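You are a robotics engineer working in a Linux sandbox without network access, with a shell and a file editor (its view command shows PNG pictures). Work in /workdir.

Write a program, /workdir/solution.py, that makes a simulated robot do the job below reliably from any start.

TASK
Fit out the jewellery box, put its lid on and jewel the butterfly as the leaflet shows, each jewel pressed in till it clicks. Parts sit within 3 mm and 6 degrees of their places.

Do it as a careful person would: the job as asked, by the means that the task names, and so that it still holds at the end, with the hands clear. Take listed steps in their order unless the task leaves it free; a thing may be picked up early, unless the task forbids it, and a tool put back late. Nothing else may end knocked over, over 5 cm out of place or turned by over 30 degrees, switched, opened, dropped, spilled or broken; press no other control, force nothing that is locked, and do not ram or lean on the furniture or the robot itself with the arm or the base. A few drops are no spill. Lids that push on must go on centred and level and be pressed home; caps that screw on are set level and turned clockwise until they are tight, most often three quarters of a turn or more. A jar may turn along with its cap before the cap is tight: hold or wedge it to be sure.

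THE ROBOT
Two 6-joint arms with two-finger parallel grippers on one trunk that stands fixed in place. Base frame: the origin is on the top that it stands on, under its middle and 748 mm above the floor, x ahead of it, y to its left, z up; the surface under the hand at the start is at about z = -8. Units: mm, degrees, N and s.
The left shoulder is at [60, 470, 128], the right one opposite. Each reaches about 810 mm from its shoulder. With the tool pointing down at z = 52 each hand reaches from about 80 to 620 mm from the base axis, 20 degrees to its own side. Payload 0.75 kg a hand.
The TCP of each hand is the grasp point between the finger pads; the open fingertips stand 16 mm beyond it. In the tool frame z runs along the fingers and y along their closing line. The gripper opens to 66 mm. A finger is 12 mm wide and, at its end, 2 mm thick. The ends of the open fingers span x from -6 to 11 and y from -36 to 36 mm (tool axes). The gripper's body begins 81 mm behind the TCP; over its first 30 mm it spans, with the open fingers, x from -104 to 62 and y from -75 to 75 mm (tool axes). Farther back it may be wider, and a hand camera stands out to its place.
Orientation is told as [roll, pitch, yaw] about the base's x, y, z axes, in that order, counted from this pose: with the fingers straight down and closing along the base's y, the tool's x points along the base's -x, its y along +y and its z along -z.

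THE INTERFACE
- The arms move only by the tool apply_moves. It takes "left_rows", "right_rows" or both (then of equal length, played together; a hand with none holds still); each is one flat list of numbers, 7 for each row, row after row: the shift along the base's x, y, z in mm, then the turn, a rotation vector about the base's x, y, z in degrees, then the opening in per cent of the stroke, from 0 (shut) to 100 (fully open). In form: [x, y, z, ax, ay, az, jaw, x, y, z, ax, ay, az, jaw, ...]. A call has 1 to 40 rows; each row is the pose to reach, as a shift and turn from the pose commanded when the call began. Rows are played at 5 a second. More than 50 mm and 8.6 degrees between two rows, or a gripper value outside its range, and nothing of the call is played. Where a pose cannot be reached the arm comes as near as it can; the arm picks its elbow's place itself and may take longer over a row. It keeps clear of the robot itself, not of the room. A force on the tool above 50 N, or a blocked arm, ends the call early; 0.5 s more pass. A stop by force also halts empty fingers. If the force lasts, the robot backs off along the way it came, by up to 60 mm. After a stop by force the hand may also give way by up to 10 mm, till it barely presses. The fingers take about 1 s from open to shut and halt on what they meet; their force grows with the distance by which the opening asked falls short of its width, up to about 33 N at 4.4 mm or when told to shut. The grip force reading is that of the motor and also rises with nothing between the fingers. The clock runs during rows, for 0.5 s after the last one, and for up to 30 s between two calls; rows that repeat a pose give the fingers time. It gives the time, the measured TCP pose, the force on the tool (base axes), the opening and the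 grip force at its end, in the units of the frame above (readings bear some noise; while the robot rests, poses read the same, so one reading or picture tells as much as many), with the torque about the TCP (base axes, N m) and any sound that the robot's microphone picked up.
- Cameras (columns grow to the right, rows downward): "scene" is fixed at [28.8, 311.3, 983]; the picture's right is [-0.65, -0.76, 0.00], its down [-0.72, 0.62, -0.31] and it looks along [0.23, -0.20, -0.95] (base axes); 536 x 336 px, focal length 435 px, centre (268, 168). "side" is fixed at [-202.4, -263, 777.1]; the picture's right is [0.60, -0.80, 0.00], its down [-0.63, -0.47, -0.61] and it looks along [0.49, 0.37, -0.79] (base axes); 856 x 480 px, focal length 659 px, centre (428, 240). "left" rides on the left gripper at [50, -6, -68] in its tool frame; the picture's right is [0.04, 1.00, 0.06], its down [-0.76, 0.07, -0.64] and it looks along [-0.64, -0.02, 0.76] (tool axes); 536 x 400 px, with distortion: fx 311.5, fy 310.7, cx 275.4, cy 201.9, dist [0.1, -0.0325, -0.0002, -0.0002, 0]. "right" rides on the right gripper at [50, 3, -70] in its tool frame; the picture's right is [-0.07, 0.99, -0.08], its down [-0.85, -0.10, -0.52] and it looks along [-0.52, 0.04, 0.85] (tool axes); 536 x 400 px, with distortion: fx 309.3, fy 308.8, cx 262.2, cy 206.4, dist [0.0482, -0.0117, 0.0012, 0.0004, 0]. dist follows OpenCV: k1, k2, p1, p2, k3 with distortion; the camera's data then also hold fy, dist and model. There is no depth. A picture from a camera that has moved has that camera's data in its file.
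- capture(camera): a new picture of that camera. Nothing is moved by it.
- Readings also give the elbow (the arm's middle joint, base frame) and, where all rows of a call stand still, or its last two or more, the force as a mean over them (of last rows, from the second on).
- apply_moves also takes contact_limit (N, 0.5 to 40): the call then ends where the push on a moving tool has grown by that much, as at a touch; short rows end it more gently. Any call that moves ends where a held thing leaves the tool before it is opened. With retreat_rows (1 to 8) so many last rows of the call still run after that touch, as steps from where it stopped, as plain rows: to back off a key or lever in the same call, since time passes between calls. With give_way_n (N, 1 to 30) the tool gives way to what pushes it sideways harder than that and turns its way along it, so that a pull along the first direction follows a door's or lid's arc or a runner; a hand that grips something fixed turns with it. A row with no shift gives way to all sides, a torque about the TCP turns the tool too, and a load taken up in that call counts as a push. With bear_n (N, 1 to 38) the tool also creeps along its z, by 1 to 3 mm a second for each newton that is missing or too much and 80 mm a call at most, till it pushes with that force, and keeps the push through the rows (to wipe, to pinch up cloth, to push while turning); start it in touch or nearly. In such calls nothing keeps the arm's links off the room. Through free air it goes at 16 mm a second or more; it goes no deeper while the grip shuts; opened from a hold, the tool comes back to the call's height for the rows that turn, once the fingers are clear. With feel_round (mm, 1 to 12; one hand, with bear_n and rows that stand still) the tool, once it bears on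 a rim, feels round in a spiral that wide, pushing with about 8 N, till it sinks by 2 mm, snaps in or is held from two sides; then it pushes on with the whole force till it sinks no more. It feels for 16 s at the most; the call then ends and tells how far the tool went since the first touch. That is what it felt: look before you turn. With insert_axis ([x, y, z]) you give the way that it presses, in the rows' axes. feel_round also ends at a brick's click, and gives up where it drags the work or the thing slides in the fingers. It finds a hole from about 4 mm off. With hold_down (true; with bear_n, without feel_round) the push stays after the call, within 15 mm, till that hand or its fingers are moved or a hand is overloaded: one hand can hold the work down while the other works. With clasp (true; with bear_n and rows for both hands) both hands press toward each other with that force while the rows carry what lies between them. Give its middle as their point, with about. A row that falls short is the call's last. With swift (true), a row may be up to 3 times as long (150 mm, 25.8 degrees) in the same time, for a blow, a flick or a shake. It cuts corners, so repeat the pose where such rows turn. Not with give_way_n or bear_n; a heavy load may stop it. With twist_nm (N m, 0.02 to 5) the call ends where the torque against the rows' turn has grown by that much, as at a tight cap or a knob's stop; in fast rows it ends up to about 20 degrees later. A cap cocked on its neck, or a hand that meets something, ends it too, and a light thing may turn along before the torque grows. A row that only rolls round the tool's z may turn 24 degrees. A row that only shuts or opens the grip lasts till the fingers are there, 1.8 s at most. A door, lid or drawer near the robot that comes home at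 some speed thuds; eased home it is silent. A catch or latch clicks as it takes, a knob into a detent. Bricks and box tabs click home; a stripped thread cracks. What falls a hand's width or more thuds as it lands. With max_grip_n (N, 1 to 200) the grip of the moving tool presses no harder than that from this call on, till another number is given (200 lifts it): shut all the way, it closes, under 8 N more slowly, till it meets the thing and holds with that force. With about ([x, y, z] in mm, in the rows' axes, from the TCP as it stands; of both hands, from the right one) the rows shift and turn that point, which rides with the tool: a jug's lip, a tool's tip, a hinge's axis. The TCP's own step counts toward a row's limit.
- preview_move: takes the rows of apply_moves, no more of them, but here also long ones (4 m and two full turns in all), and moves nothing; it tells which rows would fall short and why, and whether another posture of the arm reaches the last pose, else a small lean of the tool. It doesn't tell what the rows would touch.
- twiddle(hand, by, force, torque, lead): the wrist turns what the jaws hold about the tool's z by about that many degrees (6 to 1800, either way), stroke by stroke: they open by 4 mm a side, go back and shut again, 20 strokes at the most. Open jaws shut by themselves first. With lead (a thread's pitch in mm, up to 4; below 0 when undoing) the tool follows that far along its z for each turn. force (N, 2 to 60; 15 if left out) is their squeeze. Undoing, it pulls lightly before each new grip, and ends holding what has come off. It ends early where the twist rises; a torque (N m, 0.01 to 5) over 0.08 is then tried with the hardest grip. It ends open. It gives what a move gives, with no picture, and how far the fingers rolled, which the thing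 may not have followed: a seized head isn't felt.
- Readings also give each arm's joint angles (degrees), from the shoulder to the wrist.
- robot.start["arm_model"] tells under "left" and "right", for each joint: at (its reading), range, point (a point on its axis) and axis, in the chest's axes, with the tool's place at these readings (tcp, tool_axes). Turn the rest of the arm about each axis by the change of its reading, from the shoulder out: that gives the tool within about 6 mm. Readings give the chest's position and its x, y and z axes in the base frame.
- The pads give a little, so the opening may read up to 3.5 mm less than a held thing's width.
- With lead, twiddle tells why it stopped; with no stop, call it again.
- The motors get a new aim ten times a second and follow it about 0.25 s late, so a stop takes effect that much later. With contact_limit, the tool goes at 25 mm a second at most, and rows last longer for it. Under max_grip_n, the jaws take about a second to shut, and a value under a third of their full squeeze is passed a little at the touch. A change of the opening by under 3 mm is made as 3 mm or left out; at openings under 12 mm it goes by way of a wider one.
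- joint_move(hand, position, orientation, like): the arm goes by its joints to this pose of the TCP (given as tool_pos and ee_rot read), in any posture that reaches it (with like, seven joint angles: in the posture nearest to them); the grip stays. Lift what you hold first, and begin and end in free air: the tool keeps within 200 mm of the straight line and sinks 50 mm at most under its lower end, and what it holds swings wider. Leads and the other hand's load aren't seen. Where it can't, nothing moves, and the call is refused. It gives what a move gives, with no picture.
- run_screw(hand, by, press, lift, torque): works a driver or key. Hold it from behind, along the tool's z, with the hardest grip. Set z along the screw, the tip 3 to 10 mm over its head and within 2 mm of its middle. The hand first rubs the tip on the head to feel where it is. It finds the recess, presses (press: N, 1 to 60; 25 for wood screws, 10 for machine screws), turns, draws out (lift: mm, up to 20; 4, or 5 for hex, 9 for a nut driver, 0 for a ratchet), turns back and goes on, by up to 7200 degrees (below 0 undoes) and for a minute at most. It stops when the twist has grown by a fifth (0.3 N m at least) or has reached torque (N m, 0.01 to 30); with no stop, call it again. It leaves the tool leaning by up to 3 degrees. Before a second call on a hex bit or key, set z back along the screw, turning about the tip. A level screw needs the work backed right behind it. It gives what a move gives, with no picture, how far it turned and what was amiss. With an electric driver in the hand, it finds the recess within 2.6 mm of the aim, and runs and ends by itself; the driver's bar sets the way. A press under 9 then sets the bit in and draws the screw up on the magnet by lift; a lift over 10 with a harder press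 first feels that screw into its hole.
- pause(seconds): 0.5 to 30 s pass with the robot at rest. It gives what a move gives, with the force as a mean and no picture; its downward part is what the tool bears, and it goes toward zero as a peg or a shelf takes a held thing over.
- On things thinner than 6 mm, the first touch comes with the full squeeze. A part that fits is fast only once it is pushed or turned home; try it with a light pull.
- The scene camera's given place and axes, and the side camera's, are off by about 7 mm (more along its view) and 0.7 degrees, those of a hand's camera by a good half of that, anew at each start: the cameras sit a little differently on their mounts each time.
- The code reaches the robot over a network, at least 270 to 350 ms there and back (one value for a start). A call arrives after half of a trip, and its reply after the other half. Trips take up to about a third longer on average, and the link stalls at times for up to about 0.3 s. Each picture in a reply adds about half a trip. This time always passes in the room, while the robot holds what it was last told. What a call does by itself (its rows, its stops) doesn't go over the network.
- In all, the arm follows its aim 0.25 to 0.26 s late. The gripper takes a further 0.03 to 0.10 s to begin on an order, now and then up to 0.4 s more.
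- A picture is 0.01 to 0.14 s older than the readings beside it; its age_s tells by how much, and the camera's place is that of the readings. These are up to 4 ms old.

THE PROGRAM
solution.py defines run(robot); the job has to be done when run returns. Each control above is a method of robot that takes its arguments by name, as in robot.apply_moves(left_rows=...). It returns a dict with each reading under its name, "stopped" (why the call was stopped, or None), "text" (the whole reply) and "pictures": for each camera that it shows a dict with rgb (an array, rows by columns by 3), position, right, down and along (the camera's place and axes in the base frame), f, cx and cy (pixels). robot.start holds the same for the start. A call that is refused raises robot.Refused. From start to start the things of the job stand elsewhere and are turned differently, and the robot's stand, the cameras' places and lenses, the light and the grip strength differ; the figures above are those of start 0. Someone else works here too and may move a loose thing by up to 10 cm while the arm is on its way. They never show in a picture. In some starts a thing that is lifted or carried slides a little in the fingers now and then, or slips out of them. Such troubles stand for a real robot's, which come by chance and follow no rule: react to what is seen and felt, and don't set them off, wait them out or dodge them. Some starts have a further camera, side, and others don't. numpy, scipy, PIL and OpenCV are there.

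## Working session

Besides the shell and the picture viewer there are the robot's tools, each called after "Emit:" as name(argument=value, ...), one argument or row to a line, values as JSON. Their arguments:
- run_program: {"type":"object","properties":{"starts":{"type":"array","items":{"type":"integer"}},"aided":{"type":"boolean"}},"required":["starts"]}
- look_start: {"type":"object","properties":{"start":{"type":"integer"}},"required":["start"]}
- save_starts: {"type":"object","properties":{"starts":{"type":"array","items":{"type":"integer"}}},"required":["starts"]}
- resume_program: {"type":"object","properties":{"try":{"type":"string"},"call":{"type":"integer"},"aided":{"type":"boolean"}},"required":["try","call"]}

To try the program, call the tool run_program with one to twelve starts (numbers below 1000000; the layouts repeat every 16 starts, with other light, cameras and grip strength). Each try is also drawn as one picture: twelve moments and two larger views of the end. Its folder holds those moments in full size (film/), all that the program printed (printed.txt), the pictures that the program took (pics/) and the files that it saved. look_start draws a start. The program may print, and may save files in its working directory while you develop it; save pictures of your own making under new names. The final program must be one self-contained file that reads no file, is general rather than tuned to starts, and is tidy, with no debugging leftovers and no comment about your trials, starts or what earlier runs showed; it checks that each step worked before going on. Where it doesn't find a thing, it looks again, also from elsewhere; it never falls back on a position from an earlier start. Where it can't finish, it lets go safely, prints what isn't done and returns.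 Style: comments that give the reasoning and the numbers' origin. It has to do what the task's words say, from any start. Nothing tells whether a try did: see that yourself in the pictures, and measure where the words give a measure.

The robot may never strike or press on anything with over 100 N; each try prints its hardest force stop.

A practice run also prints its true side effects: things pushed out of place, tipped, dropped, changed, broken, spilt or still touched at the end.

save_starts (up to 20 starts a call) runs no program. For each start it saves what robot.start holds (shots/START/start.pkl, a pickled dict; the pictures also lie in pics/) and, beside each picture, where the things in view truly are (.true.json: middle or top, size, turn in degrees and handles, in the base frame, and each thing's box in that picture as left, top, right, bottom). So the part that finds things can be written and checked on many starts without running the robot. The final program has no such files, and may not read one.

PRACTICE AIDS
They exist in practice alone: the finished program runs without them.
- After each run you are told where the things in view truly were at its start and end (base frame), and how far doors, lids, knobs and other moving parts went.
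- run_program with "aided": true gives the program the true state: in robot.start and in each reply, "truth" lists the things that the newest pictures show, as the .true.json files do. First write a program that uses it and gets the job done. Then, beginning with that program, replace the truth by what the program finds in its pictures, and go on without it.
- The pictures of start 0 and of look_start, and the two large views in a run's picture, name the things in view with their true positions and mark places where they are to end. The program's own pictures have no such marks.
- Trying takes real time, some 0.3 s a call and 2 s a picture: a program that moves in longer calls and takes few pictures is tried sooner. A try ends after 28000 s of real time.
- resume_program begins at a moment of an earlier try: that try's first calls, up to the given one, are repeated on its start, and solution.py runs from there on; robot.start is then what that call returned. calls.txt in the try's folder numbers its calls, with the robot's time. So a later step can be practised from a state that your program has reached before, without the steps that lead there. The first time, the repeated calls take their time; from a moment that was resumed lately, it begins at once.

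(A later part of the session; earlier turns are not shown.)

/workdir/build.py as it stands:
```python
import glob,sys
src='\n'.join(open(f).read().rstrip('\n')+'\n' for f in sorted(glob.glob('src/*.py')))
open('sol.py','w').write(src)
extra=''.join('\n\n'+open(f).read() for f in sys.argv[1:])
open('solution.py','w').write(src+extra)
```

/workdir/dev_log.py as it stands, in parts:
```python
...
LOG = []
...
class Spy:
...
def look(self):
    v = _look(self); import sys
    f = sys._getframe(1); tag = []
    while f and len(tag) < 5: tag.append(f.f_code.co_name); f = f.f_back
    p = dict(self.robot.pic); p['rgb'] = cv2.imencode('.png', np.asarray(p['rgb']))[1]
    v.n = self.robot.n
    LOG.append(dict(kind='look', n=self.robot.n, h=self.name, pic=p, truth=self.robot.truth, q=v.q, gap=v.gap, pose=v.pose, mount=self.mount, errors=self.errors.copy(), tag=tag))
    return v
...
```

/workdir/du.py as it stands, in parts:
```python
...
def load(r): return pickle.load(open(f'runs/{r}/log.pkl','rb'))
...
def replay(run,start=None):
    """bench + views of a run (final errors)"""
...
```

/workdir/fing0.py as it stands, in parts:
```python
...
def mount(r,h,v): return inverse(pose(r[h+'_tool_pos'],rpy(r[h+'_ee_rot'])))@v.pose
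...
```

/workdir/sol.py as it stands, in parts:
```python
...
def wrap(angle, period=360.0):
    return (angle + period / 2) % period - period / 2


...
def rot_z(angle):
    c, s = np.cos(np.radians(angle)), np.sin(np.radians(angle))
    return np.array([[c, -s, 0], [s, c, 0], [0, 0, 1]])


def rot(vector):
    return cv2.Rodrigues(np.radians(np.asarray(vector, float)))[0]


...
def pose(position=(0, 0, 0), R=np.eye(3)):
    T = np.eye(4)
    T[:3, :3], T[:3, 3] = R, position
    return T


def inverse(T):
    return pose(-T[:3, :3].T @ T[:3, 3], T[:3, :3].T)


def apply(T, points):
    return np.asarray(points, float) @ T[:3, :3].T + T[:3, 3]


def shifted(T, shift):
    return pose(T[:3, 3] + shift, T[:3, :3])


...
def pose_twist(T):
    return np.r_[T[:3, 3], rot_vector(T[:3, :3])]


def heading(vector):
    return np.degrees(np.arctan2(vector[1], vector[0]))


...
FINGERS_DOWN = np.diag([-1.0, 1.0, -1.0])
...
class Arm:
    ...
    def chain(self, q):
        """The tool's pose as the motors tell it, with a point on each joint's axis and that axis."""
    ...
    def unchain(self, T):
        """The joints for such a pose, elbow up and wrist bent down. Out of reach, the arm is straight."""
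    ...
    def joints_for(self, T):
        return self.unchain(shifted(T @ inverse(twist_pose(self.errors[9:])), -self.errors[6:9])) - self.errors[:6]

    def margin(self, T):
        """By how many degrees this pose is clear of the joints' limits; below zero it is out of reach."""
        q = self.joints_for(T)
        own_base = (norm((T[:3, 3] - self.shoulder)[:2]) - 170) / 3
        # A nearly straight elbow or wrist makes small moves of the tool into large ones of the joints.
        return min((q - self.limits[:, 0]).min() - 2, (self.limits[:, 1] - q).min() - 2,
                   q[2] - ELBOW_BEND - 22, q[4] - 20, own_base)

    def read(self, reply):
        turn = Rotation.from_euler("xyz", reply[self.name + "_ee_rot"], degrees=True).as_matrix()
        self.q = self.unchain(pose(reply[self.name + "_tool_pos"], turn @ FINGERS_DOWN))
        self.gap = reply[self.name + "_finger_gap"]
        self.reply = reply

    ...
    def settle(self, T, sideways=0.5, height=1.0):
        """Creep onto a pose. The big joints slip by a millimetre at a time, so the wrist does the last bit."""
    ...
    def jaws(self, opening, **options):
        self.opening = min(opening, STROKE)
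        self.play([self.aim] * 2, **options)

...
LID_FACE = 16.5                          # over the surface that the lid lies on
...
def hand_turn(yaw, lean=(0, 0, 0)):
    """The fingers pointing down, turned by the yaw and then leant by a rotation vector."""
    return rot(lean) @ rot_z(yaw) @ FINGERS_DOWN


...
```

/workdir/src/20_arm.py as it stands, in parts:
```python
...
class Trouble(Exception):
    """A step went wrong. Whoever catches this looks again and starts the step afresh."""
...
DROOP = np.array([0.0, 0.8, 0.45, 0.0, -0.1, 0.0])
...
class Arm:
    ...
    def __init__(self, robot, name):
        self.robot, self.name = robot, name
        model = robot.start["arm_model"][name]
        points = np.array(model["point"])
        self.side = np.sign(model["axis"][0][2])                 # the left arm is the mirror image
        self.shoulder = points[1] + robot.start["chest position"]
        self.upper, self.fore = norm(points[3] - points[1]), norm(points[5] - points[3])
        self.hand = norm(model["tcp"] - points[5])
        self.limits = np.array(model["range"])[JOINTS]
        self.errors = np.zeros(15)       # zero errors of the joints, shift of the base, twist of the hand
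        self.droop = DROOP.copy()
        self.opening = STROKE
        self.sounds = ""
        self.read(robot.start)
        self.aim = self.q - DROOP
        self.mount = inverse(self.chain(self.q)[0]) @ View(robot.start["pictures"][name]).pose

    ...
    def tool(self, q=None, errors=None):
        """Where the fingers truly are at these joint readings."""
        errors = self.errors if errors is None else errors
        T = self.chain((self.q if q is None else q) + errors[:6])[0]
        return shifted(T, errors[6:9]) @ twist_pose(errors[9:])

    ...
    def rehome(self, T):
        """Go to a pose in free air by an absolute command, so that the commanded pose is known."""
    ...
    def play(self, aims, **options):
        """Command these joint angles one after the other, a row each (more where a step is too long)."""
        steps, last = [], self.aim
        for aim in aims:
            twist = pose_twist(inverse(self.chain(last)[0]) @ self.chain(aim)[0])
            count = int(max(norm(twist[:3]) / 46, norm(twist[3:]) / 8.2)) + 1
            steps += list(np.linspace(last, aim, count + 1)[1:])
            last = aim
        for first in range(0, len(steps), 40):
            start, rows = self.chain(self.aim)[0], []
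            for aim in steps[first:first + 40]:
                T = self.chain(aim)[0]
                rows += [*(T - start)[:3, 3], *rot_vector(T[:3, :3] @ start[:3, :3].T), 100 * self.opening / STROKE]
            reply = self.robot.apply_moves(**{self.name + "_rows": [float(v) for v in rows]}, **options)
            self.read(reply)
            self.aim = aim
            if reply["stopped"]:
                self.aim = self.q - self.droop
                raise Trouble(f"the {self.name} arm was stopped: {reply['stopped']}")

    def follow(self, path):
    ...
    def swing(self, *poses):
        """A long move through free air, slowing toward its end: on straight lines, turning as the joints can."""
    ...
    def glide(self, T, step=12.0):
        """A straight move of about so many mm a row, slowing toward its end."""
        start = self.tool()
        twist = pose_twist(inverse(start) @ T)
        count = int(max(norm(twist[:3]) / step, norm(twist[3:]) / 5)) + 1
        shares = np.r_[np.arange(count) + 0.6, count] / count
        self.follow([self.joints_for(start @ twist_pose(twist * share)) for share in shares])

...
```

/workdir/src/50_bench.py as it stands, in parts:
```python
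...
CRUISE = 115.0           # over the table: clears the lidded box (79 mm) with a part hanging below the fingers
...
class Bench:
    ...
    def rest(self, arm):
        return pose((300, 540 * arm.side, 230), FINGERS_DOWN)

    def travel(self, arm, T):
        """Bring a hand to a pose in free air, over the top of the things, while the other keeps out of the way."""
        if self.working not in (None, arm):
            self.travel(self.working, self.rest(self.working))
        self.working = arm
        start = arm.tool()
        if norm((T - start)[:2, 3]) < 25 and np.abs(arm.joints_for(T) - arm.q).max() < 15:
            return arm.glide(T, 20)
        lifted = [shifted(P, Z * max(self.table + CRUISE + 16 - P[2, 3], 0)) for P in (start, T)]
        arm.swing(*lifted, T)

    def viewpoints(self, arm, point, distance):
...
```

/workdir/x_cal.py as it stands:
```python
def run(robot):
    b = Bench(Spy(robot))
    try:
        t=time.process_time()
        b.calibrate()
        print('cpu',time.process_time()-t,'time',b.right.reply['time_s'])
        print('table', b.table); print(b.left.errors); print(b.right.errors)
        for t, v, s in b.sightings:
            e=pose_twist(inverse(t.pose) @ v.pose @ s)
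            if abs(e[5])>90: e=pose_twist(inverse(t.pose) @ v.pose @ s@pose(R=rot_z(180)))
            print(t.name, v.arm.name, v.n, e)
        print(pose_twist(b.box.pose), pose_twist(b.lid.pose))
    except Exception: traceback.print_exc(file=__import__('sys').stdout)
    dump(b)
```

View /workdir/v/a.png

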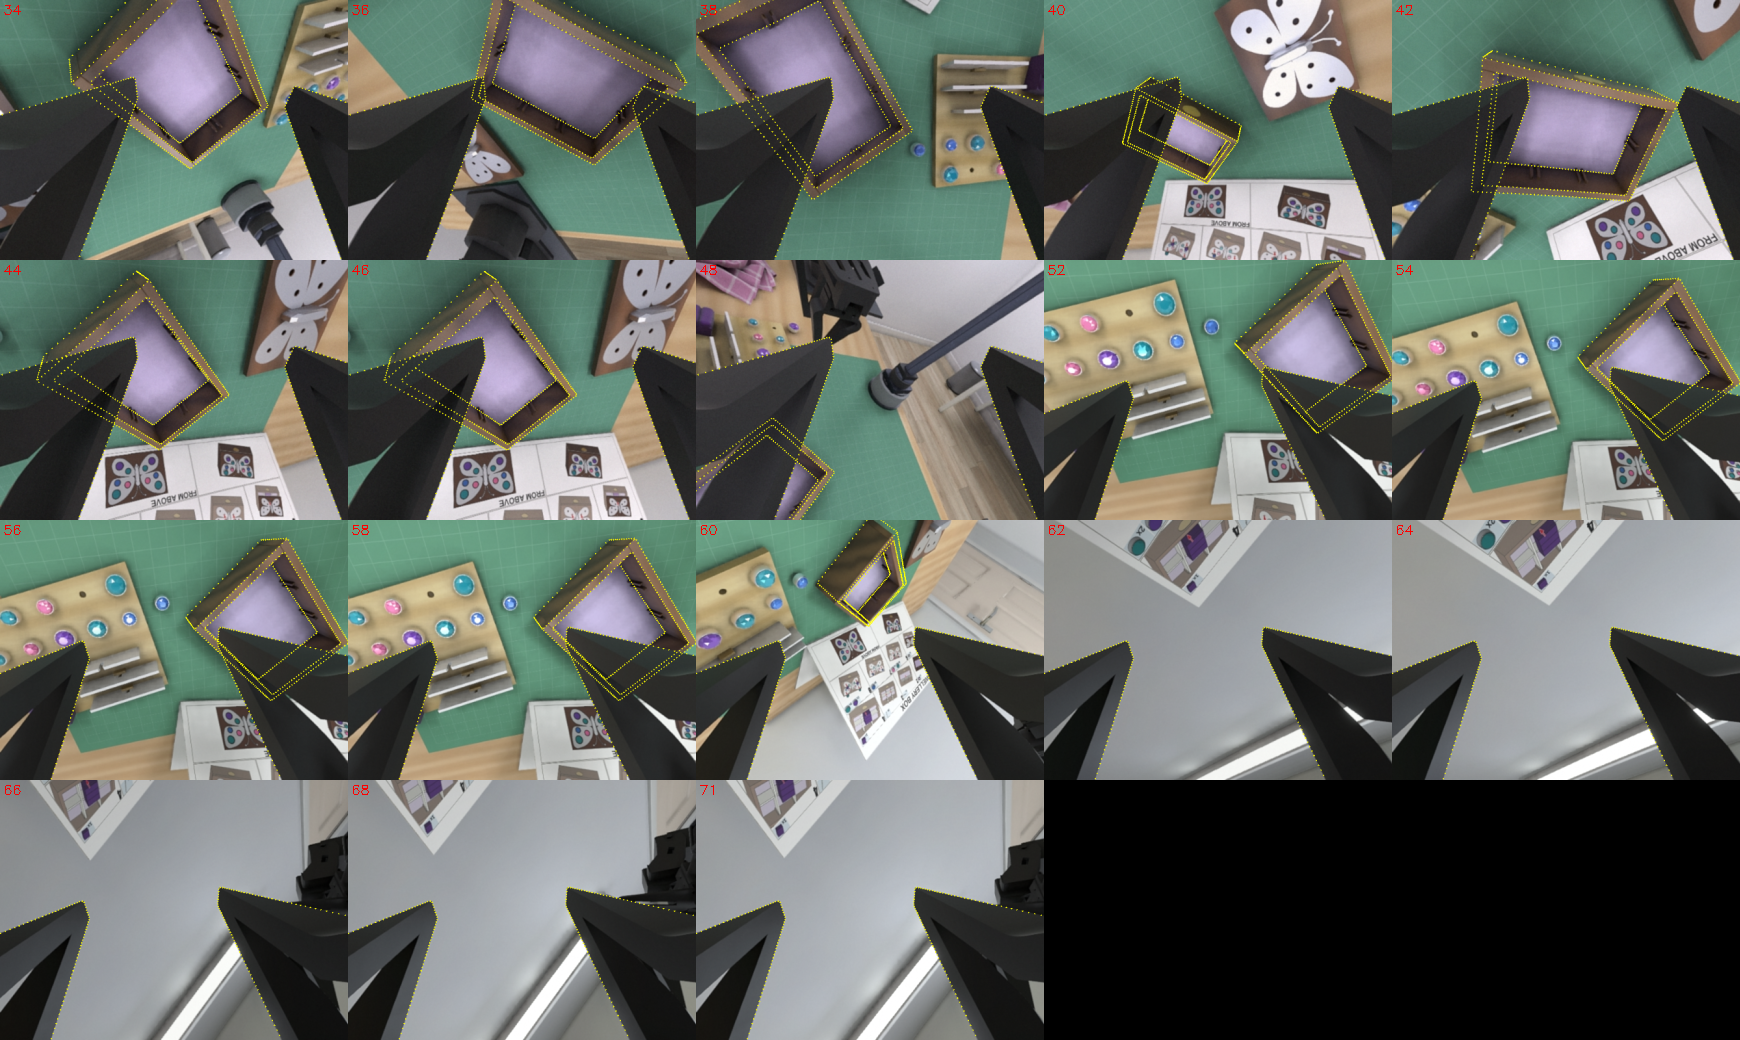

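```bash
cd /workdir && export OMP_NUM_THREADS=1 && python3 -c "
from du import *; from sol import *
b,V,D=replay('008_start0')
cmd={}
for l in D['log']:
    if l['kind']=='look': continue
    a=l['args']; r=l['r']
    if l['kind']=='joint_move':
        h=a['hand']; cmd[h]=pose(a['position'],Rotation.from_euler('xyz',a['orientation'],degrees=True).as_matrix()@FINGERS_DOWN); n=0
    else:
        h='left' if 'left_rows' in a else 'right'; rows=np.reshape(a[h+'_rows'],(-1,7)); n=len(rows); cmd[h]=pose(cmd[h][:3,3]+rows[-1,:3],rot(rows[-1,3:6])@cmd[h][:3,:3])
    arm=getattr(b,h); arm.read(r)
    print(l['n'],h,n,r['time_s'],arm.unchain(cmd[h]),arm.q-arm.unchain(cmd[h]),[x[:150] for x in r['text'].split('\n') if not x.startswith(('left_','right_','chest','time_s'))][:1])
print(r['text'])
"
```

```text
1 left 0 1.0 [52.9  20.96 58.98  0.11 99.75 52.62] [-0.03  0.39  1.    0.14 -0.25 -0.01] []
2 left 2 2.9 [52.9  20.96 58.98  0.11 99.75 52.62] [-0.04  0.4   0.82 -0.02 -0.21 -0.04] ["left joints allow a turn about the tool's z of: [220.0, -120.0]"]
4 left 2 4.9 [52.9  20.96 58.98  0.11 99.75 52.62] [-0.07  0.39  0.84 -0.02 -0.22 -0.08] ["left joints allow a turn about the tool's z of: [220.0, -120.0]"]
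6 left 2 7.2 [52.9  20.96 58.98  0.11 99.75 52.62] [-0.06  0.38  0.86  0.12 -0.24 -0.04] ["left joints allow a turn about the tool's z of: [220.0, -120.0]"]
8 right 0 9.2 [51.08  9.62 75.69 -0.06 94.4  50.77] [ 0.04  0.75  0.83 -0.04 -0.07 -0.07] []
9 right 2 11.1 [51.08  9.62 75.69 -0.06 94.4  50.77] [-0.01  0.75  0.77  0.04  0.05 -0.11] ["right joints allow a turn about the tool's z of: [120.0, -220.0]"]
11 right 2 13.4 [51.08  9.62 75.69 -0.06 94.4  50.77] [-0.02  0.77  0.75  0.04  0.06 -0.12] ["right joints allow a turn about the tool's z of: [120.0, -220.0]"]
13 right 2 15.5 [51.08  9.62 75.69 -0.06 94.4  50.77] [-0.02  0.77  0.75  0.04  0.06 -0.12] ["right joints allow a turn about the tool's z of: [120.0, -220.0]"]
15 right 35 19.8 [ 76.79  61.59  12.03  -0.18 105.75  76.79] [-15.96 -23.77  28.21  -0.46  -3.86 -10.59] ['right hand out of reach, approached as far as the arm can: row 12 (row 12: the arm would meet the other arm; short by 15.0 mm and 0.0 degrees)']
16 left 9 22.5 [ 38.26  -3.44  83.15  28.53 101.22  83.5 ] [ 0.15  1.17  0.18 -0.53 -0.46 -0.29] ["left joints allow a turn about the tool's z of: [250.0, -90.0]"]
18 left 15 28.1 [ -9.5  -27.   105.17  28.99 104.05  96.98] [-0.31  0.47  0.35 -0.13 -0.11 -0.28] ["left joints allow a turn about the tool's z of: [270.0, -70.0]"]
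20 left 15 33.5 [ 64.3  -17.27 110.21 -14.03  87.94 164.65] [0.02 0.09 0.05 0.1  0.25 0.11] ["left joints allow a turn about the tool's z of: [340.0, -10.0]"]
22 left 23 39.9 [-18.97  -3.17  97.2   26.73  94.23 161.17] [ 0.06  0.47  0.69 -0.42  0.25 -0.24] ["left joints allow a turn about the tool's z of: [330.0, -10.0]"]
24 left 40 49.8 [ 17.75 -20.67 124.2   -2.93  88.37  -2.08] [ 0.01  0.78  0.2   0.2  -0.17  0.27] ["left joints allow a turn about the tool's z of: [170.0, -170.0]"]
25 left 1 50.9 [ 17.75 -20.67 124.2   -2.93  88.37  -2.08] [ 0.01  0.78  0.2   0.2  -0.17  0.27] ["left joints allow a turn about the tool's z of: [170.0, -170.0]"]
27 left 22 57.2 [ -56.58  -28.94  126.72   27.6    87.41 -159.43] [-0.05  0.74  0.1  -0.3   0.16  0.13] ["left joints allow a turn about the tool's z of: [10.0, -330.0]"]
29 left 20 63.0 [  17.12   -3.7    90.6    -0.06   93.06 -163.32] [-0.04  0.15  0.71 -0.02 -0.07  0.29] ["left joints allow a turn about the tool's z of: [10.0, -330.0]"]
31 left 14 67.7 [  89.36  -34.2   126.88  -28.07   85.83 -168.81] [ 0.2   0.68 -0.06  0.3  -0.04 -0.02] ["left joints allow a turn about the tool's z of: [0.0, -340.0]"]
33 left 18 73.5 [  22.54    4.17  103.94   29.06   63.03 -168.44] [ 0.23  0.59  0.36 -0.25  0.45  0.03] ["left joints allow a turn about the tool's z of: [0.0, -340.0]"]
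35 left 14 77.5 [  67.57   34.26   53.12  -26.43  102.13 -155.71] [-15.61  -9.62  14.12  13.76  -8.42  -5.28] ['left hand out of reach, approached as far as the arm can: row 10 (row 10: the arm would meet the other arm; short by 18.0 mm and 6.0 degrees)']
37 left 13 82.1 [ 74.21   5.01  95.88 -40.88  69.39 -85.65] [-12.6  -11.35  19.58   7.23 -23.96  -6.34] ["left joints allow a turn about the tool's z of: [80.0, -260.0]"]
39 left 29 89.9 [ 20.02 -23.11 111.35  20.92 104.61 -10.22] [ -1.14  -3.61   2.5  -14.19  -4.95   0.52] ["left joints allow a turn about the tool's z of: [160.0, -180.0]"]
41 left 9 93.6 [53.61 12.79 89.36  5.3  95.53 12.69] [  1.31  -5.35   9.87 -14.83  -4.49   4.44] ["left joints allow a turn about the tool's z of: [190.0, -150.0]"]
43 left 16 96.8 [ 74.32  19.6   63.4    0.96 101.11 130.16] [-11.84  -4.47  21.36  -8.75   3.82 -67.28] ['left hand out of reach, approached as far as the arm can: row 6 (row 6: the arm would meet the other arm; short by 5.0 mm and 3.0 degrees)']
45 left 20 98.8 [  41.67   34.18   22.76   38.28  108.14 -152.94] [ 20.82 -19.    61.93 -46.07  -3.09 215.93] ['left hand out of reach, approached as far as the arm can: row 1 (row 1: the arm would meet the other arm; short by 10.0 mm and 5.0 degrees)']
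47 left 29 106.6 [ 36.07   4.8   60.63  37.69  46.47 -54.6 ] [-21.01   2.46  37.14  41.55  59.07 157.83] ["left joints allow a turn about the tool's z of: [270.0, -70.0]"]
49 left 40 110.5 [ 97.59  24.04  49.15 -85.91  29.75 -26.45] [-60.39 -14.98  34.11 169.37  63.63 131.02] ['left hand out of reach, approached as far as the arm can: row 7 (row 7: the arm would meet the other arm; short by 20.0 mm and 2.0 degrees)']
50 left 3 112.0 [ 97.59  24.04  49.15 -85.91  29.75 -26.45] [-60.38 -14.97  34.07 169.38  63.62 131.04] ["left joints allow a turn about the tool's z of: [280.0, -70.0]"]
51 right 8 113.1 [ 79.7   62.62  14.14  12.97  77.03 113.3 ] [-14.62 -23.62  25.73 -12.43  23.89 -47.21] ['right hand out of reach, approached as far as the arm can: row 1 (row 1: the arm would meet the other arm; short by 16.0 mm and 5.0 degrees)']
53 right 8 115.2 [ 96.84  59.46  15.03  -4.86  56.44 150.19] [-29.46 -20.44  24.89   5.48  44.09 -79.49] ['right hand out of reach, approached as far as the arm can: row 1 (row 1: the arm would meet the other arm; short by 12.0 mm and 2.0 degrees)']
55 right 8 117.3 [108.55  44.37  39.63 -21.89  24.51 141.18] [-41.16  -5.34   0.28  22.51  76.02 -70.48] ['right hand out of reach, approached as far as the arm can: row 1 (row 1: the arm would meet the other arm; short by 29.0 mm and 6.0 degrees)']
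57 right 7 119.4 [102.88  38.21  54.97 171.66   8.68 -50.06] [ -35.49    0.82  -15.06 -171.04   91.85  120.77] ['right hand out of reach, approached as far as the arm can: row 1 (row 1: the arm would meet the other arm; short by 16.0 mm and 4.0 degrees)']
59 right 13 124.0 [108.18  40.15  66.74 156.77  45.26 -84.99] [ -18.29  -45.34   55.65 -221.33  -11.15  216.61] ["right joints allow a turn about the tool's z of: [40.0, -300.0]"]
61 right 18 128.9 [  92.13   66.32   12.37 -152.94   12.68  160.07] [-15.25   3.69  12.63  50.05  75.13 -22.68] ['right hand out of reach, approached as far as the arm can: row 15 (row 15: joint 2 at its end (1 is at the shoulder); short by 16.0 mm and 4.0 degrees']
63 right 26 130.8 [ 72.7   18.01  54.68 -34.2   32.85  37.11] [  3.29  52.14 -30.11 -68.68  54.86  98.86] ['right hand out of reach, approached as far as the arm can: row 1 (row 1: joint 2 at its end (1 is at the shoulder); short by 13.0 mm and 2.0 degrees)']
65 right 24 135.0 [  55.23   -9.85   77.59   84.17   53.96 -103.53] [  20.43   39.74   29.55 -218.66   25.39  278.74] ['right hand out of reach, approached as far as the arm can: row 12 (row 12: joint 6 at its end (1 is at the shoulder); short by 6.0 mm and 2.0 degrees)']
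67 right 39 136.9 [  48.89  -15.23   28.27 -153.08   61.63   51.75] [ 27.06  44.61  78.9   18.58  18.4  123.45] ['right hand out of reach, approached as far as the arm can: row 1 (row 1: joint 6 at its end (1 is at the shoulder); short by 7.0 mm and 3.0 degrees)']
69 right 40 138.8 [-155.41  -10.07   50.97  177.73   65.   -171.04] [ 231.4    39.13   56.15 -312.19   14.29  346.48] ['right hand out of reach, approached as far as the arm can: row 1 (row 1: joint 6 at its end (1 is at the shoulder); short by 24.0 mm and 7.0 degrees)']
70 right 2 140.1 [-155.86   -9.61   49.87  179.09   66.04 -173.34] [ 231.97   38.69   55.28 -311.14   11.41  344.81] ["right joints allow a turn about the tool's z of: [0.0, -340.0]"]
time_s: 140.1
left_tool_pos: [253.5, 74.0, 380.8]
left_ee_rot: [69.4, 71.6, 119.4]
left_wrist_force: [-7.5, 6.8, -3.8]
left_ft_torque: [0.05, 0.01, -0.34]
left_finger_gap: 66.0
left_grasp_force: 0.0
left_joint angles: [37.2, 9.1, 0.0, 83.1, 83.5, 93.4, 104.5]
left_elbow: [144.8, 405.8, 414.9]
right_tool_pos: [329.1, 14.3, 215.5]
right_ee_rot: [127.7, -58.8, -97.2]
right_wrist_force: [-1.2, -3.3, -4.9]
right_ft_torque: [0.15, -0.31, -0.12]
right_finger_gap: 66.0
right_grasp_force: 0.1
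right_joint angles: [76.1, 29.0, 0.0, 105.3, -132.1, 77.4, 171.5]
right_elbow: [108.0, -277.9, 362.2]
right joints allow a turn about the tool's z of: [0.0, -340.0]
chest position: [0.1, -0.3, 128.2]
chest axes: [[1.0, 0.0, 0.0], [0.0, 1.0, 0.0], [0.0, 0.0, 1.0]]
```

```bash
cd /workdir && python3 - <<'EOF'
s=open('src/20_arm.py').read()
s=s.replace('''            if reply["stopped"]:
                self.aim = self.q - self.droop
                raise Trouble(f"the {self.name} arm was stopped: {reply['stopped']}")
''','''            self.sounds += reply["text"]
            if reply["stopped"] or "out of reach" in reply["text"]:
                self.aim, self.aim_known = self.q - self.droop, False
                raise Trouble(f"the {self.name} arm fell short: {reply['stopped'] or 'out of reach'}")
''')
s=s.replace('''        self.droop = DROOP.copy()

    def play''','''        self.droop, self.aim_known = DROOP.copy(), True

    def play''')
s=s.replace("        self.aim = self.q - DROOP\n","        self.aim, self.aim_known = self.q - DROOP, False\n")
open('src/20_arm.py','w').write(s)
s=open('src/50_bench.py').read()
s=s.replace("pose((300, 540 * arm.side, 230), FINGERS_DOWN)","pose((300, 1.15 * arm.shoulder[1], 230), FINGERS_DOWN)")
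s=s.replace('''        start = arm.tool()
        if norm''','''        if not arm.aim_known:
            arm.glide(self.lifted(arm.tool()), 20)
            arm.rehome(arm.tool())
        start = arm.tool()
        if norm''')
s=s.replace('''        lifted = [shifted(P, Z * max(self.table + CRUISE + 16 - P[2, 3], 0)) for P in (start, T)]
        arm.swing(*lifted, T)
''','''        arm.swing(self.lifted(start), self.lifted(T), T)
''')
s=s.replace('''    def travel(self''','''    def lifted(self, T):
        return shifted(T, Z * max(self.table + CRUISE + 16 - T[2, 3], 0))

    def travel(self''')
open('src/50_bench.py','w').write(s)
EOF
python3 build.py dev_log.py x_cal.py
```

```text
(no output)
```

Emit:
run_program(
  starts=[0,4],
  aided=true,
)

```text
start 0: the program ran to its end; ended at 158 s after 71 calls; force stops 0; side effects: none; picture: runs/009_start0/film.png
truly, at the start (base frame, mm): walnut jewellery box middle [338.0, 182.0, 17.0], turned -143.0 degrees; butterfly lid middle [277.0, 400.0, 10.0], turned 4.0 degrees; long divider middle [343.0, -77.0, 17.0], turned 97.0 degrees; short divider middle [368.0, -31.0, 17.0], turned 97.0 degrees; short divider middle [398.0, -28.0, 17.0], turned 97.0 degrees; purple ring pad middle [397.0, -137.0, 18.0], turned -96.0 degrees; large teal jewel middle [246.0, -4.0, 7.0], turned 81.0 degrees; large teal jewel middle [293.0, -40.0, 7.0], turned 119.0 degrees; small pink jewel middle [302.0, -124.0, 7.0], turned -120.0 degrees; small pink jewel middle [256.0, -87.0, 7.0], turned -37.0 degrees; small blue jewel middle [277.0, 46.0, 1.0], turned -121.0 degrees; small blue jewel middle [288.0, 1.0, 7.0], turned -81.0 degrees; large purple jewel middle [221.0, -186.0, 2.0], turned 109.0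 degrees; large purple jewel middle [298.0, -82.0, 7.0], turned -164.0 degrees; small teal jewel middle [261.0, -129.0, 7.0], turned -123.0 degrees; small teal jewel middle [307.0, -166.0, 7.0], turned -96.0 degrees
truly, at the end (base frame, mm): walnut jewellery box middle [338.0, 182.0, 17.0], turned -143.0 degrees; butterfly lid middle [277.0, 400.0, 10.0], turned 4.0 degrees; long divider middle [343.0, -77.0, 17.0], turned 97.0 degrees; short divider middle [368.0, -31.0, 17.0], turned 97.0 degrees; short divider middle [398.0, -28.0, 17.0], turned 97.0 degrees; purple ring pad middle [397.0, -137.0, 18.0], turned -96.0 degrees; large teal jewel middle [246.0, -4.0, 7.0], turned 81.0 degrees; large teal jewel middle [293.0, -40.0, 7.0], turned 119.0 degrees; small pink jewel middle [302.0, -124.0, 7.0], turned -120.0 degrees; small pink jewel middle [256.0, -87.0, 7.0], turned -37.0 degrees; small blue jewel middle [277.0, 46.0, 1.0], turned -121.0 degrees; small blue jewel middle [288.0, 1.0, 7.0], turned -81.0 degrees; large purple jewel middle [221.0, -186.0, 2.0], turned 109.0 degrees; large purple jewel middle [298.0, -82.0, 7.0], turned -164.0 degrees; small teal jewel middle [261.0, -129.0, 7.0], turned -123.0 degrees; small teal jewel middle [307.0, -166.0, 7.0], turned -96.0 degrees
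cpu 16.739006535999998 time 156.9
table -8.411335208880029
[-0.02 -0.13  0.12 -0.6  -1.15  0.36 -0.82  1.47 -0.07  1.62  0.04 -0.47  0.14  0.19 -0.  ]
[-0.41  0.06 -0.3   2.63 -1.84  1.09  0.82 -1.47  1.94  1.75 -0.03 -1.41 -0.23  0.26  0.01]
lid left 19 [ 0.37  0.    0.83  0.23 -0.   -0.01]
box left 21 [ 0.75  1.08 -1.99 -0.16 -0.07 -0.13]
lid left 23 [ 0.44 -0.41 -0.07 -0.    0.13  0.  ]
lid left 25 [ 1.01  0.69  0.36 -0.28 -0.11 -0.01]
lid left 28 [-0.17  0.61  0.42 -0.09 -0.01 -0.03]
lid left 30 [ 0.37  1.53 -0.57 -0.01 -0.09  0.02]
lid left 32 [ 1.65  0.32  1.17 -0.09 -0.24 -0.13]
lid left 34 [-0.   -0.   -0.11  0.02  0.24 -0.  ]
box left 36 [-0.51  0.28 -0.    0.    0.15  0.06]
box left 38 [ 0.33  0.33 -0.11 -0.08 -0.08 -0.13]
box left 40 [-0.14  0.27 -0.03  0.06  0.02  0.03]
box left 42 [-0.18 -0.09 -0.86 -0.17 -0.03  0.06]
box left 44 [-0.2   0.11  0.15  0.17 -0.28  0.12]
box left 46 [ 0.53  0.46 -0.11 -0.32  0.06  0.02]
box left 48 [-0.43  0.36 -0.37 -0.35  0.16  0.06]
box left 50 [-0.63  0.33  0.27  0.28  0.15 -0.01]
box right 53 [-0.18  0.2   0.28 -0.03  0.14 -0.06]
box right 55 [ 0.23  0.61 -0.84 -0.07 -0.17 -0.1 ]
box right 59 [ 0.14  0.81 -0.41  0.04 -0.01 -0.04]
box right 61 [ 0.35  0.18 -0.74 -0.25 -0.18 -0.05]
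box right 63 [-0.42  0.22  0.5   0.06 -0.02  0.07]
box right 65 [-0.51  0.25  0.35 -0.09  0.06  0.08]
box right 67 [-0.34  0.39 -0.02  0.11 -0.09  0.06]
box right 69 [ 0.16  0.34 -0.19  0.2  -0.24  0.12]
box right 71 [ 0.    0.    0.82 -0.11  0.09  0.  ]
[342.3  184.64  -8.41   0.     0.    37.29] [279.82 401.69   8.09   0.     0.     4.43]

start 4: the program ran to its end; ended at 139 s after 52 calls; force stops 0; side effects: none; picture: runs/009_start4/film.png
truly, at the start (base frame, mm): walnut jewellery box middle [271.0, 318.0, 18.0], turned 177.0 degrees; butterfly lid middle [224.0, 609.0, 12.0], turned 105.0 degrees; long divider middle [311.0, 49.0, 19.0], turned 91.0 degrees; short divider middle [340.0, 91.0, 19.0], turned 91.0 degrees; short divider middle [370.0, 92.0, 19.0], turned 91.0 degrees; purple ring pad middle [407.0, -46.0, 15.0], turned -8.0 degrees; large teal jewel middle [202.0, 181.0, 4.0], turned 103.0 degrees; large teal jewel middle [354.0, 182.0, 4.0], turned -94.0 degrees; small pink jewel middle [223.0, 48.0, 8.0], turned -60.0 degrees; small pink jewel middle [298.0, 177.0, 3.0], turned -121.0 degrees; small blue jewel middle [222.0, 90.0, 8.0], turned -28.0 degrees; small blue jewel middle [224.0, 6.0, 8.0], turned 80.0 degrees; large purple jewel middle [224.0, -36.0, 9.0], turned -120.0 degrees; large purple jewel middle [264.0, 90.0, 9.0], turned -134.0 degrees; small teal jewel middle [266.0, -36.0, 8.0], turned 27.0 degrees; small teal jewel middle [266.0, 6.0, 8.0], turned -106.0 degrees
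truly, at the end (base frame, mm): walnut jewellery box middle [271.0, 318.0, 18.0], turned 177.0 degrees; butterfly lid middle [224.0, 609.0, 12.0], turned 105.0 degrees; long divider middle [311.0, 49.0, 19.0], turned 91.0 degrees; short divider middle [340.0, 91.0, 19.0], turned 91.0 degrees; short divider middle [370.0, 92.0, 19.0], turned 91.0 degrees; purple ring pad middle [407.0, -46.0, 15.0], turned -8.0 degrees; large teal jewel middle [202.0, 181.0, 4.0], turned 103.0 degrees; large teal jewel middle [354.0, 182.0, 4.0], turned -94.0 degrees; small pink jewel middle [223.0, 48.0, 8.0], turned -60.0 degrees; small pink jewel middle [298.0, 177.0, 3.0], turned -121.0 degrees; small blue jewel middle [222.0, 90.0, 8.0], turned -28.0 degrees; small blue jewel middle [224.0, 6.0, 8.0], turned 80.0 degrees; large purple jewel middle [224.0, -36.0, 9.0], turned -120.0 degrees; large purple jewel middle [264.0, 90.0, 9.0], turned -134.0 degrees; small teal jewel middle [266.0, -36.0, 8.0], turned 27.0 degrees; small teal jewel middle [266.0, 6.0, 8.0], turned -106.0 degrees
cpu 12.390124719 time 21.2
table -5.553225262378324
[-0.01 -0.21  0.06  1.52 -0.02 -2.26  0.    0.    0.31  2.01 -0.   -1.37  0.22  0.06  0.02]
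[0. 0. 0. 0. 0. 0. 0. 0. 0. 0. 0. 0. 0. 0. 0.]
box left 19 [ 0.42  0.16 -0.36  0.42 -0.27 -0.06]
lid left 23 [-0.58  0.34  1.02  0.19  0.31  0.05]
lid left 26 [-1.06 -0.01  0.7   0.01  0.07  0.01]
lid left 28 [-0.44  0.31  0.11 -0.22  0.03 -0.04]
lid left 30 [-0.67 -0.11  0.82 -0.17  0.03 -0.02]
lid left 32 [-0.38 -0.29  0.65  0.02 -0.08 -0.14]
lid left 34 [-1.04 -0.07  0.42 -0.17  0.02 -0.  ]
lid left 36 [ 0.    0.    0.46 -0.25 -0.09 -0.  ]
box left 38 [ 0.4   0.49 -0.95  0.36 -0.21 -0.11]
box left 40 [ 0.97  1.54 -1.24 -0.15 -0.28 -0.14]
box left 42 [-0.22  0.67 -0.79 -0.21  0.1   0.02]
box left 44 [ 0.28  0.78 -0.94  0.11 -0.28 -0.  ]
box left 46 [ 0.21  0.66 -0.08  0.2  -0.18 -0.14]
box left 48 [ 0.36  1.19 -0.7   0.03  0.05  0.  ]
box left 50 [ 0.03  0.34 -0.49  0.03 -0.12  0.01]
box left 52 [-0.   -0.    0.35 -0.49  0.08  0.  ]
[269.24 314.26  -5.55   0.     0.    -3.18] [224.89 606.6   10.95   0.     0.   104.23]
```

```bash
cd /workdir && export OMP_NUM_THREADS=1 && cat > cal2.py <<'EOF'
from du import *; from sol import *; import sys
def torques(arm,q):
    T,P,A=arm.chain(q); com=[(P[1]+P[2])/2,(P[2]+P[3])/2,P[3]+T[:3,2]*80]; m=[.8,.75,.9]
    tq=lambda j,k0:sum(np.cross(com[k]-P[j],[0,0,-9.81*m[k]])@A[j] for k in range(k0,3))/1000
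    return np.array([0,tq(1,0),tq(2,1),tq(3,2),tq(4,2),0])
for run in sys.argv[1:]:
  b,V,D=replay(run)
  for arm in b.arms:
    S=[(n,V[k],s) for n,k,s in D['sight'] if V[k].arm is arm]
    if not S: continue
    W=dict(box=b.box.pose,lid=b.lid.pose)
    S=[(n,v,s if abs(pose_twist(inverse(W[n])@v.pose@s)[5])<90 else s@pose(R=rot_z(180))) for n,v,s in S]
    G=[torques(arm,v.q) for _,v,_ in S]
    base=[1,.7,.7,3,3,4,.1,.1,.1,2,2,2,.4,.4,.4]
    for name,sig in (('base',base+[0]*8),('scale',base+[.01,.01]+[0]*6),('flex',base+[0,0]+[1]*6),('both',base+[.01,.01]+[1]*6)):
        sig=np.array(sig+[10,10,10,5]*2)
        def errs(x):
            x=x*sig; out=[]
            for (n,v,s),g in zip(S,G):
                k=n=='lid'; y=x[23+4*k:][:4]
                out.append(pose_twist(inverse(W[n]@pose(y[:3],rot_z(y[3])))@arm.tool(v.q+g*x[17:23],x[:15])@arm.mount@pose(s[:3,3]*(1+x[15+k]),s[:3,:3])))
            return np.array(out)
        r=least_squares(lambda x:np.r_[(errs(x)/[.3,.3,.3,.2,.2,.1]).ravel(),x],np.zeros(31),method='lm')
        x=r.x*sig; e=errs(r.x); print(run,arm.name,name,round(r.cost),np.sqrt((e**2).mean(0)),'scale%',x[15:17]*100,'face',round(LID_FACE+x[29]-x[25],2),'tab',round(b.table+x[25],2),'flex',x[18:22],x[1:6],x[9:12])
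EOF
python3 cal2.py 009_start0 009_start4
```

```text
009_start0 left base 77 [0.52 0.4  0.5  0.21 0.12 0.06] scale% [0. 0.] face 17.48 tab -9.65 flex [0. 0. 0. 0.] [-0.02  0.13 -0.6  -1.18  0.31] [ 1.7   0.33 -0.04]
009_start0 left scale 31 [0.2  0.13 0.35 0.21 0.11 0.06] scale% [-0.74  0.04] face 15.42 tab -8.33 flex [0. 0. 0. 0.] [ 0.02 -0.   -0.59 -1.12  0.33] [1.07 0.24 1.03]
009_start0 left flex 72 [0.49 0.38 0.49 0.22 0.13 0.06] scale% [0. 0.] face 17.43 tab -10.09 flex [-0.02 -0.09  0.09 -0.08] [ 0.15  0.41 -0.59 -1.19  0.36] [1.57 0.29 0.26]
009_start0 left both 29 [0.18 0.13 0.29 0.21 0.12 0.07] scale% [-0.7   0.14] face 15.12 tab -8.94 flex [-0.01 -0.15  0.1   0.28] [ 0.13  0.48 -0.58 -1.11  0.31] [1.02 0.21 1.57]
009_start0 right base 27 [0.35 0.27 0.42 0.13 0.14 0.06] scale% [0. 0.] face 19.88 tab -11.79 flex [0. 0. 0. 0.] [ 0.32 -0.56  2.61 -1.81  1.1 ] [ 1.74 -0.2  -1.04]
009_start0 right scale 19 [0.25 0.23 0.33 0.13 0.14 0.06] scale% [-0.94  0.  ] face 18.58 tab -10.49 flex [0. 0. 0. 0.] [ 0.19 -0.43  2.59 -1.79  1.13] [ 0.87 -0.11  1.24]
009_start0 right flex 19 [0.29 0.24 0.27 0.14 0.13 0.06] scale% [0. 0.] face 17.84 tab -9.75 flex [ 0.08 -0.    0.34  0.05] [-0.92  0.01  2.61 -1.76  1.06] [ 1.91 -0.46 -1.21]
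009_start0 right both 16 [0.24 0.22 0.26 0.13 0.14 0.06] scale% [-0.68  0.  ] face 17.37 tab -9.28 flex [ 0.05 -0.08  0.16  0.05] [-0.56  0.19  2.6  -1.78  1.09] [ 1.23 -0.3   0.16]
009_start4 left base 52 [0.33 0.37 0.36 0.23 0.15 0.06] scale% [0. 0.] face 17.82 tab -6.8 flex [0. 0. 0. 0.] [-0.08  0.02  1.51 -0.01 -2.31] [ 1.85  0.15 -1.38]
009_start4 left scale 38 [0.18 0.28 0.32 0.23 0.14 0.06] scale% [-0.52 -0.09] face 16.54 tab -6.07 flex [0. 0. 0. 0.] [-0.07 -0.01  1.51 -0.01 -2.26] [ 1.55  0.   -0.38]
009_start4 left flex 45 [0.32 0.33 0.3  0.23 0.14 0.06] scale% [0. 0.] face 17.77 tab -8.15 flex [-0.06 -0.16  0.13  0.21] [ 0.26  0.45  1.51 -0.   -2.32] [1.73 0.25 0.03]
009_start4 left both 34 [0.19 0.28 0.26 0.23 0.14 0.06] scale% [-0.41 -0.  ] face 16.55 tab -6.86 flex [-0.04 -0.14  0.04  0.16] [ 0.16  0.41  1.52  0.01 -2.28] [1.58 0.08 0.19]
```

```bash
cd /workdir && cat >> dev_log.py <<'EOF'
MARKS = {}
def mark(b, label=''):
    MARKS[b.robot.n] = pickle.dumps(state(b)); print('MARK', b.robot.n, label)
def plain(o):
    return {k: v for k, v in vars(o).items() if k not in ('robot', 'reply', 'edges', 'sounds') and not isinstance(v, (Thing, Arm))}
def state(b):
    return dict(table=b.table, n=b.robot.n, arms={a.name: plain(a) for a in b.arms}, poses=[t.pose for t in b.things], things=[plain(t) for t in b.things], working=b.working and b.working.name)
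def dump(b):
    pickle.dump(dict(log=LOG, state=state(b), marks=MARKS, sight=[(t.name, v.n, s) for t, v, s in b.sightings]), open('log.pkl', 'wb'))
def begin(robot, cls):
    spy = Spy(robot)
    if 'RESUME' not in globals(): return cls(spy), False
    spy.start, st = pickle.loads(zlib.decompress(base64.b64decode(RESUME)))
    b = cls(spy); b.table = st['table']; spy.n = st.get('n', 0)
    for a in b.arms: vars(a).update(st['arms'][a.name])
    for t, p in zip(b.things, st['poses']): t.pose = p
    for t, p in zip(b.things, st.get('things', [])): vars(t).update({k: v for k, v in p.items() if k not in ('blocks', 'rounding')})
    b.working = st['working'] and getattr(b, st['working'])
    return b, True
def tru(b, name):
    return [(t['centre'], t['yaw'], t['tilt']) for t in b.robot.truth or [] if name in t['name']]
def extra(arm):
    return [x for x in arm.reply['text'].split('\n') if not x.startswith(('left_', 'right_', 'chest', 'time_s')) and 'joints allow' not in x]
EOF
cat > mkres.py <<'EOF'
# mkres.py run [call] -> res.py holding the state at that mark (default: end)
import sys,pickle,zlib,base64,numpy as np
run=sys.argv[1]; D=pickle.load(open(f'runs/{run}/log.pkl','rb'))
st=pickle.loads(D['marks'][int(sys.argv[2])]) if len(sys.argv)>2 else D['state']
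st.setdefault('n',D['log'][-1]['n'])
s=pickle.load(open('shots/0/start.pkl','rb'))
for p in s['pictures'].values(): p['rgb']=np.zeros((4,4,3),np.uint8)
s['chest position']=D.get('chest') or pickle.load(open(f"shots/{int(run.split('start')[1].split('_')[0])%16}/start.pkl",'rb'))['chest position']
open('res.py','w').write('RESUME = %r\n'%base64.b64encode(zlib.compress(pickle.dumps((s,st)))))
print('call',st['n'])
EOF
sed -i "s/pickle.dump(dict(log=LOG, state=state(b), marks=MARKS,/pickle.dump(dict(log=LOG, chest=b.robot.start['chest position'], state=state(b), marks=MARKS,/" dev_log.py
cat > x_help.py <<'EOF'
GRIP = np.array([2.0, 0, 16])
def at(R, tip): return pose(np.asarray(tip) - R @ GRIP, R)
def best(arm, Ts): return max(Ts, key=lambda T: min(arm.margin(T), 15) - 0.01 * abs(arm.joints_for(T)[5]))
def rep(b, arm, label, name=None, T=None):
    if name: arm.look()
    print(label, b.robot.n, 'tip', apply(arm.tool(), GRIP), '' if T is None else pose_twist(inverse(T) @ arm.tool()), 'gap', arm.gap, arm.reply[arm.name + '_grasp_force'], 'F', arm.reply[arm.name + '_wrist_force'], tru(b, name) if name else '', extra(arm) or '')
def take(b, arm, T, gap, name, **o):
    b.travel(arm, shifted(T, Z * 60)); arm.jaws(66); arm.look(); arm.jaws(gap)
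    arm.glide(shifted(T, Z * 25)); arm.settle(shifted(T, Z * 22)); arm.look()
    arm.glide(T, 5); arm.settle(T); rep(b, arm, 'down', name, T)
    arm.jaws(0, **o); rep(b, arm, 'shut', name, T)
    G = arm.tool()
    arm.glide(shifted(G, Z * 40), 6); rep(b, arm, 'up', name)
    return G
def frame(b, box, lid):
    a = heading(b.lid.pose[:3, 3] - b.box.pose[:3, 3]) - heading(np.subtract(lid, box))
    a = (a + wrap(heading(b.box.pose[:3, 0]) - box[2], 180) + wrap(heading(b.lid.pose[:3, 0]) - lid[2])) / 3
    return pose(b.box.pose[:3, 3] - rot_z(a) @ (box[0], box[1], 0), rot_z(a))
EOF
cat > x1.py <<'EOF'
def run(robot):
    b, _ = begin(robot, Bench); arm = b.left
    try:
        W = frame(b, (271, 318, 177), (224, 609, 105)); print(pose_twist(W))
        B = b.box.pose @ pose(R=rot_z(180))
        for name, c, off, dest, dy in (('long', (311, 49), 0, (0, 0), 0), ('short', (340, 91), 14, (29.3, 0), 90), ('short', (370, 92), 14, (-29.3, 0), 90)):
            P = W @ pose((*c, 39), rot_z(91))
            T = best(arm, [P @ at(hand_turn(y), (off, 0, -10)) for y in (0, 180)])
            G = take(b, arm, T, 16, name)
            H = inverse(T) @ P
            D = best(arm, [B @ pose((*dest, 37), rot_z(dy + y)) @ inverse(H) for y in (0, 180)])
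            b.travel(arm, shifted(D, Z * 70)); arm.glide(shifted(D, Z * 48)); arm.settle(shifted(D, Z * 45)); rep(b, arm, 'over', name, D)
            for z in (36, 28, 20, 10, 2):
                arm.glide(shifted(D, Z * z), 3); rep(b, arm, 'in', name, D)
            arm.jaws(14); rep(b, arm, 'open', name, D)
            arm.glide(shifted(D, Z * 70)); rep(b, arm, 'off', name, D); mark(b, name)
    except Exception: traceback.print_exc(file=__import__('sys').stdout)
    dump(b)
EOF
python3 mkres.py 009_start4; python3 build.py dev_log.py res.py x_help.py x1.py; tail -3 runs/009_start4/calls.txt | cut -c1-200
```

```text
call 52
50 131.4 s capture
51 137.9 s apply_moves
52 138.2 s capture
```

Emit:
resume_program(
  try="009_start4",
  call=52,
  aided=true,
)

```text
start 4: the program ran to its end; ended at 320 s after 130 calls; force stops 0; side effects: none; picture: runs/010_start4/film.png
truly, at the start (base frame, mm): walnut jewellery box middle [271.0, 318.0, 18.0], turned 177.0 degrees; butterfly lid middle [224.0, 609.0, 12.0], turned 105.0 degrees; long divider middle [311.0, 49.0, 19.0], turned 91.0 degrees; short divider middle [340.0, 91.0, 19.0], turned 91.0 degrees; short divider middle [370.0, 92.0, 19.0], turned 91.0 degrees; purple ring pad middle [407.0, -46.0, 15.0], turned -8.0 degrees; large teal jewel middle [202.0, 181.0, 4.0], turned 103.0 degrees; large teal jewel middle [354.0, 182.0, 4.0], turned -94.0 degrees; small pink jewel middle [223.0, 48.0, 8.0], turned -60.0 degrees; small pink jewel middle [298.0, 177.0, 3.0], turned -121.0 degrees; small blue jewel middle [222.0, 90.0, 8.0], turned -28.0 degrees; small blue jewel middle [224.0, 6.0, 8.0], turned 80.0 degrees; large purple jewel middle [224.0, -36.0, 9.0], turned -120.0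 degrees; large purple jewel middle [264.0, 90.0, 9.0], turned -134.0 degrees; small teal jewel middle [266.0, -36.0, 8.0], turned 27.0 degrees; small teal jewel middle [266.0, 6.0, 8.0], turned -106.0 degrees
truly, at the end (base frame, mm): walnut jewellery box middle [271.0, 318.0, 18.0], turned 177.0 degrees; butterfly lid middle [224.0, 609.0, 12.0], turned 105.0 degrees; long divider middle [271.0, 318.0, 17.0], turned 177.0 degrees; short divider middle [242.0, 320.0, 17.0], turned 87.0 degrees; short divider middle [300.0, 317.0, 17.0], turned 87.0 degrees; purple ring pad middle [407.0, -46.0, 15.0], turned -8.0 degrees; large teal jewel middle [202.0, 181.0, 4.0], turned 103.0 degrees; large teal jewel middle [354.0, 182.0, 4.0], turned -94.0 degrees; small pink jewel middle [221.0, 47.0, 8.0], turned -59.0 degrees; small pink jewel middle [298.0, 177.0, 3.0], turned -121.0 degrees; small blue jewel middle [220.0, 89.0, 8.0], turned -27.0 degrees; small blue jewel middle [222.0, 5.0, 8.0], turned 80.0 degrees; large purple jewel middle [223.0, -37.0, 9.0], turned -120.0 degrees; large purple jewel middle [262.0, 90.0, 9.0], turned -133.0 degrees; small teal jewel middle [265.0, -36.0, 8.0], turned 27.0 degrees; small teal jewel middle [264.0, 6.0, 8.0], turned -105.0 degrees
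, 28.0], 87.0, 0), ([370.0, 92.0, 19.0], 91.0, 0)] 
in 133 tip [241.11 329.05  23.63] [-0.78  0.38 -2.19 -0.03 -0.04  0.1 ] gap 2.6 33.2 F [1.3, -5.3, 7.5] [([242.0, 320.0, 19.0], 87.0, 0), ([370.0, 92.0, 19.0], 91.0, 0)] 
open 135 tip [241.   329.38  23.53] [-0.48  0.26 -2.08 -0.02  0.06  0.1 ] gap 13.9 0.0 F [-2.4, 3.5, -0.9] [([242.0, 320.0, 17.0], 87.0, 0), ([370.0, 92.0, 19.0], 91.0, 0)] 
off 137 tip [238.44 336.09  88.95] [  5.98  -2.59 -67.49   0.22   0.36  -0.35] gap 13.9 0.0 F [0.2, -0.2, -7.7] [([242.0, 320.0, 17.0], 87.0, 0), ([370.0, 92.0, 19.0], 91.0, 0)] 
MARK 137 short
down 153 tip [366.01 101.24  24.06] [-0.14 -0.16 -0.62 -0.07 -0.1  -0.02] gap 15.5 0.1 F [1.5, -3.1, 4.9] [([242.0, 320.0, 17.0], 87.0, 0), ([370.0, 92.0, 19.0], 91.0, 0)] 
shut 155 tip [366.11 101.34  23.36] [-0.04 -0.05  0.08 -0.07 -0.1  -0.12] gap 2.6 33.4 F [2.6, -2.7, 4.8] [([242.0, 320.0, 17.0], 87.0, 0), ([369.0, 92.0, 19.0], 91.0, 0)] 
up 157 tip [364.84 102.61  58.59]  gap 2.6 32.9 F [0.8, -0.6, -6.6] [([242.0, 320.0, 17.0], 87.0, 0), ([368.0, 94.0, 54.0], 91.0, 1)] 
over 168 tip [299.21 326.73  65.77] [  0.15  -0.05 -44.33   0.02  -0.14  -0.19] gap 2.6 33.0 F [-5.0, 4.9, -1.5] [([242.0, 320.0, 17.0], 87.0, 0), ([299.0, 318.0, 60.0], 88.0, 1)] 
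in 170 tip [299.74 325.85  57.09] [ -0.76   0.56 -35.64   0.21   0.07   0.28] gap 2.6 33.1 F [1.0, -0.7, 5.2] [([242.0, 320.0, 17.0], 87.0, 0), ([301.0, 316.0, 52.0], 87.0, 0)] 
in 172 tip [298.8  326.25  48.69] [ -0.44  -0.4  -27.24   0.21   0.2    0.24] gap 2.6 32.8 F [2.8, -1.2, 5.3] [([242.0, 320.0, 17.0], 87.0, 0), ([299.0, 317.0, 44.0], 87.0, 0)] 
in 174 tip [299.27 326.1   41.8 ] [ -0.55   0.06 -20.34   0.1    0.12   0.  ] gap 2.6 33.2 F [1.2, -1.6, 6.1] [([242.0, 320.0, 17.0], 87.0, 0), ([300.0, 316.0, 37.0], 87.0, 0)] 
in 176 tip [299.07 326.47  30.99] [-0.15 -0.26 -9.55 -0.23 -0.03  0.15] gap 2.6 32.8 F [0.5, -2.2, 5.6] [([242.0, 320.0, 17.0], 87.0, 0), ([300.0, 317.0, 26.0], 87.0, 0)] 
in 178 tip [298.91 326.64  24.3 ] [ 0.01 -0.42 -2.85 -0.24 -0.01 -0.08] gap 2.6 33.5 F [1.9, -2.4, 6.1] [([242.0, 320.0, 17.0], 87.0, 0), ([300.0, 317.0, 19.0], 87.0, 0)] 
open 180 tip [299.14 326.45  24.2 ] [-0.17 -0.21 -2.75 -0.34 -0.01  0.02] gap 13.9 0.0 F [-3.1, 1.6, -0.4] [([242.0, 320.0, 17.0], 87.0, 0), ([300.0, 317.0, 17.0], 87.0, 0)] 
off 182 tip [297.95 328.37  90.64] [  1.71  -1.4  -69.2    0.06  -0.1   -0.06] gap 13.9 0.0 F [0.9, 0.0, -8.0] [([242.0, 320.0, 17.0], 87.0, 0), ([300.0, 317.0, 17.0], 87.0, 0)] 
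MARK 182 short
```

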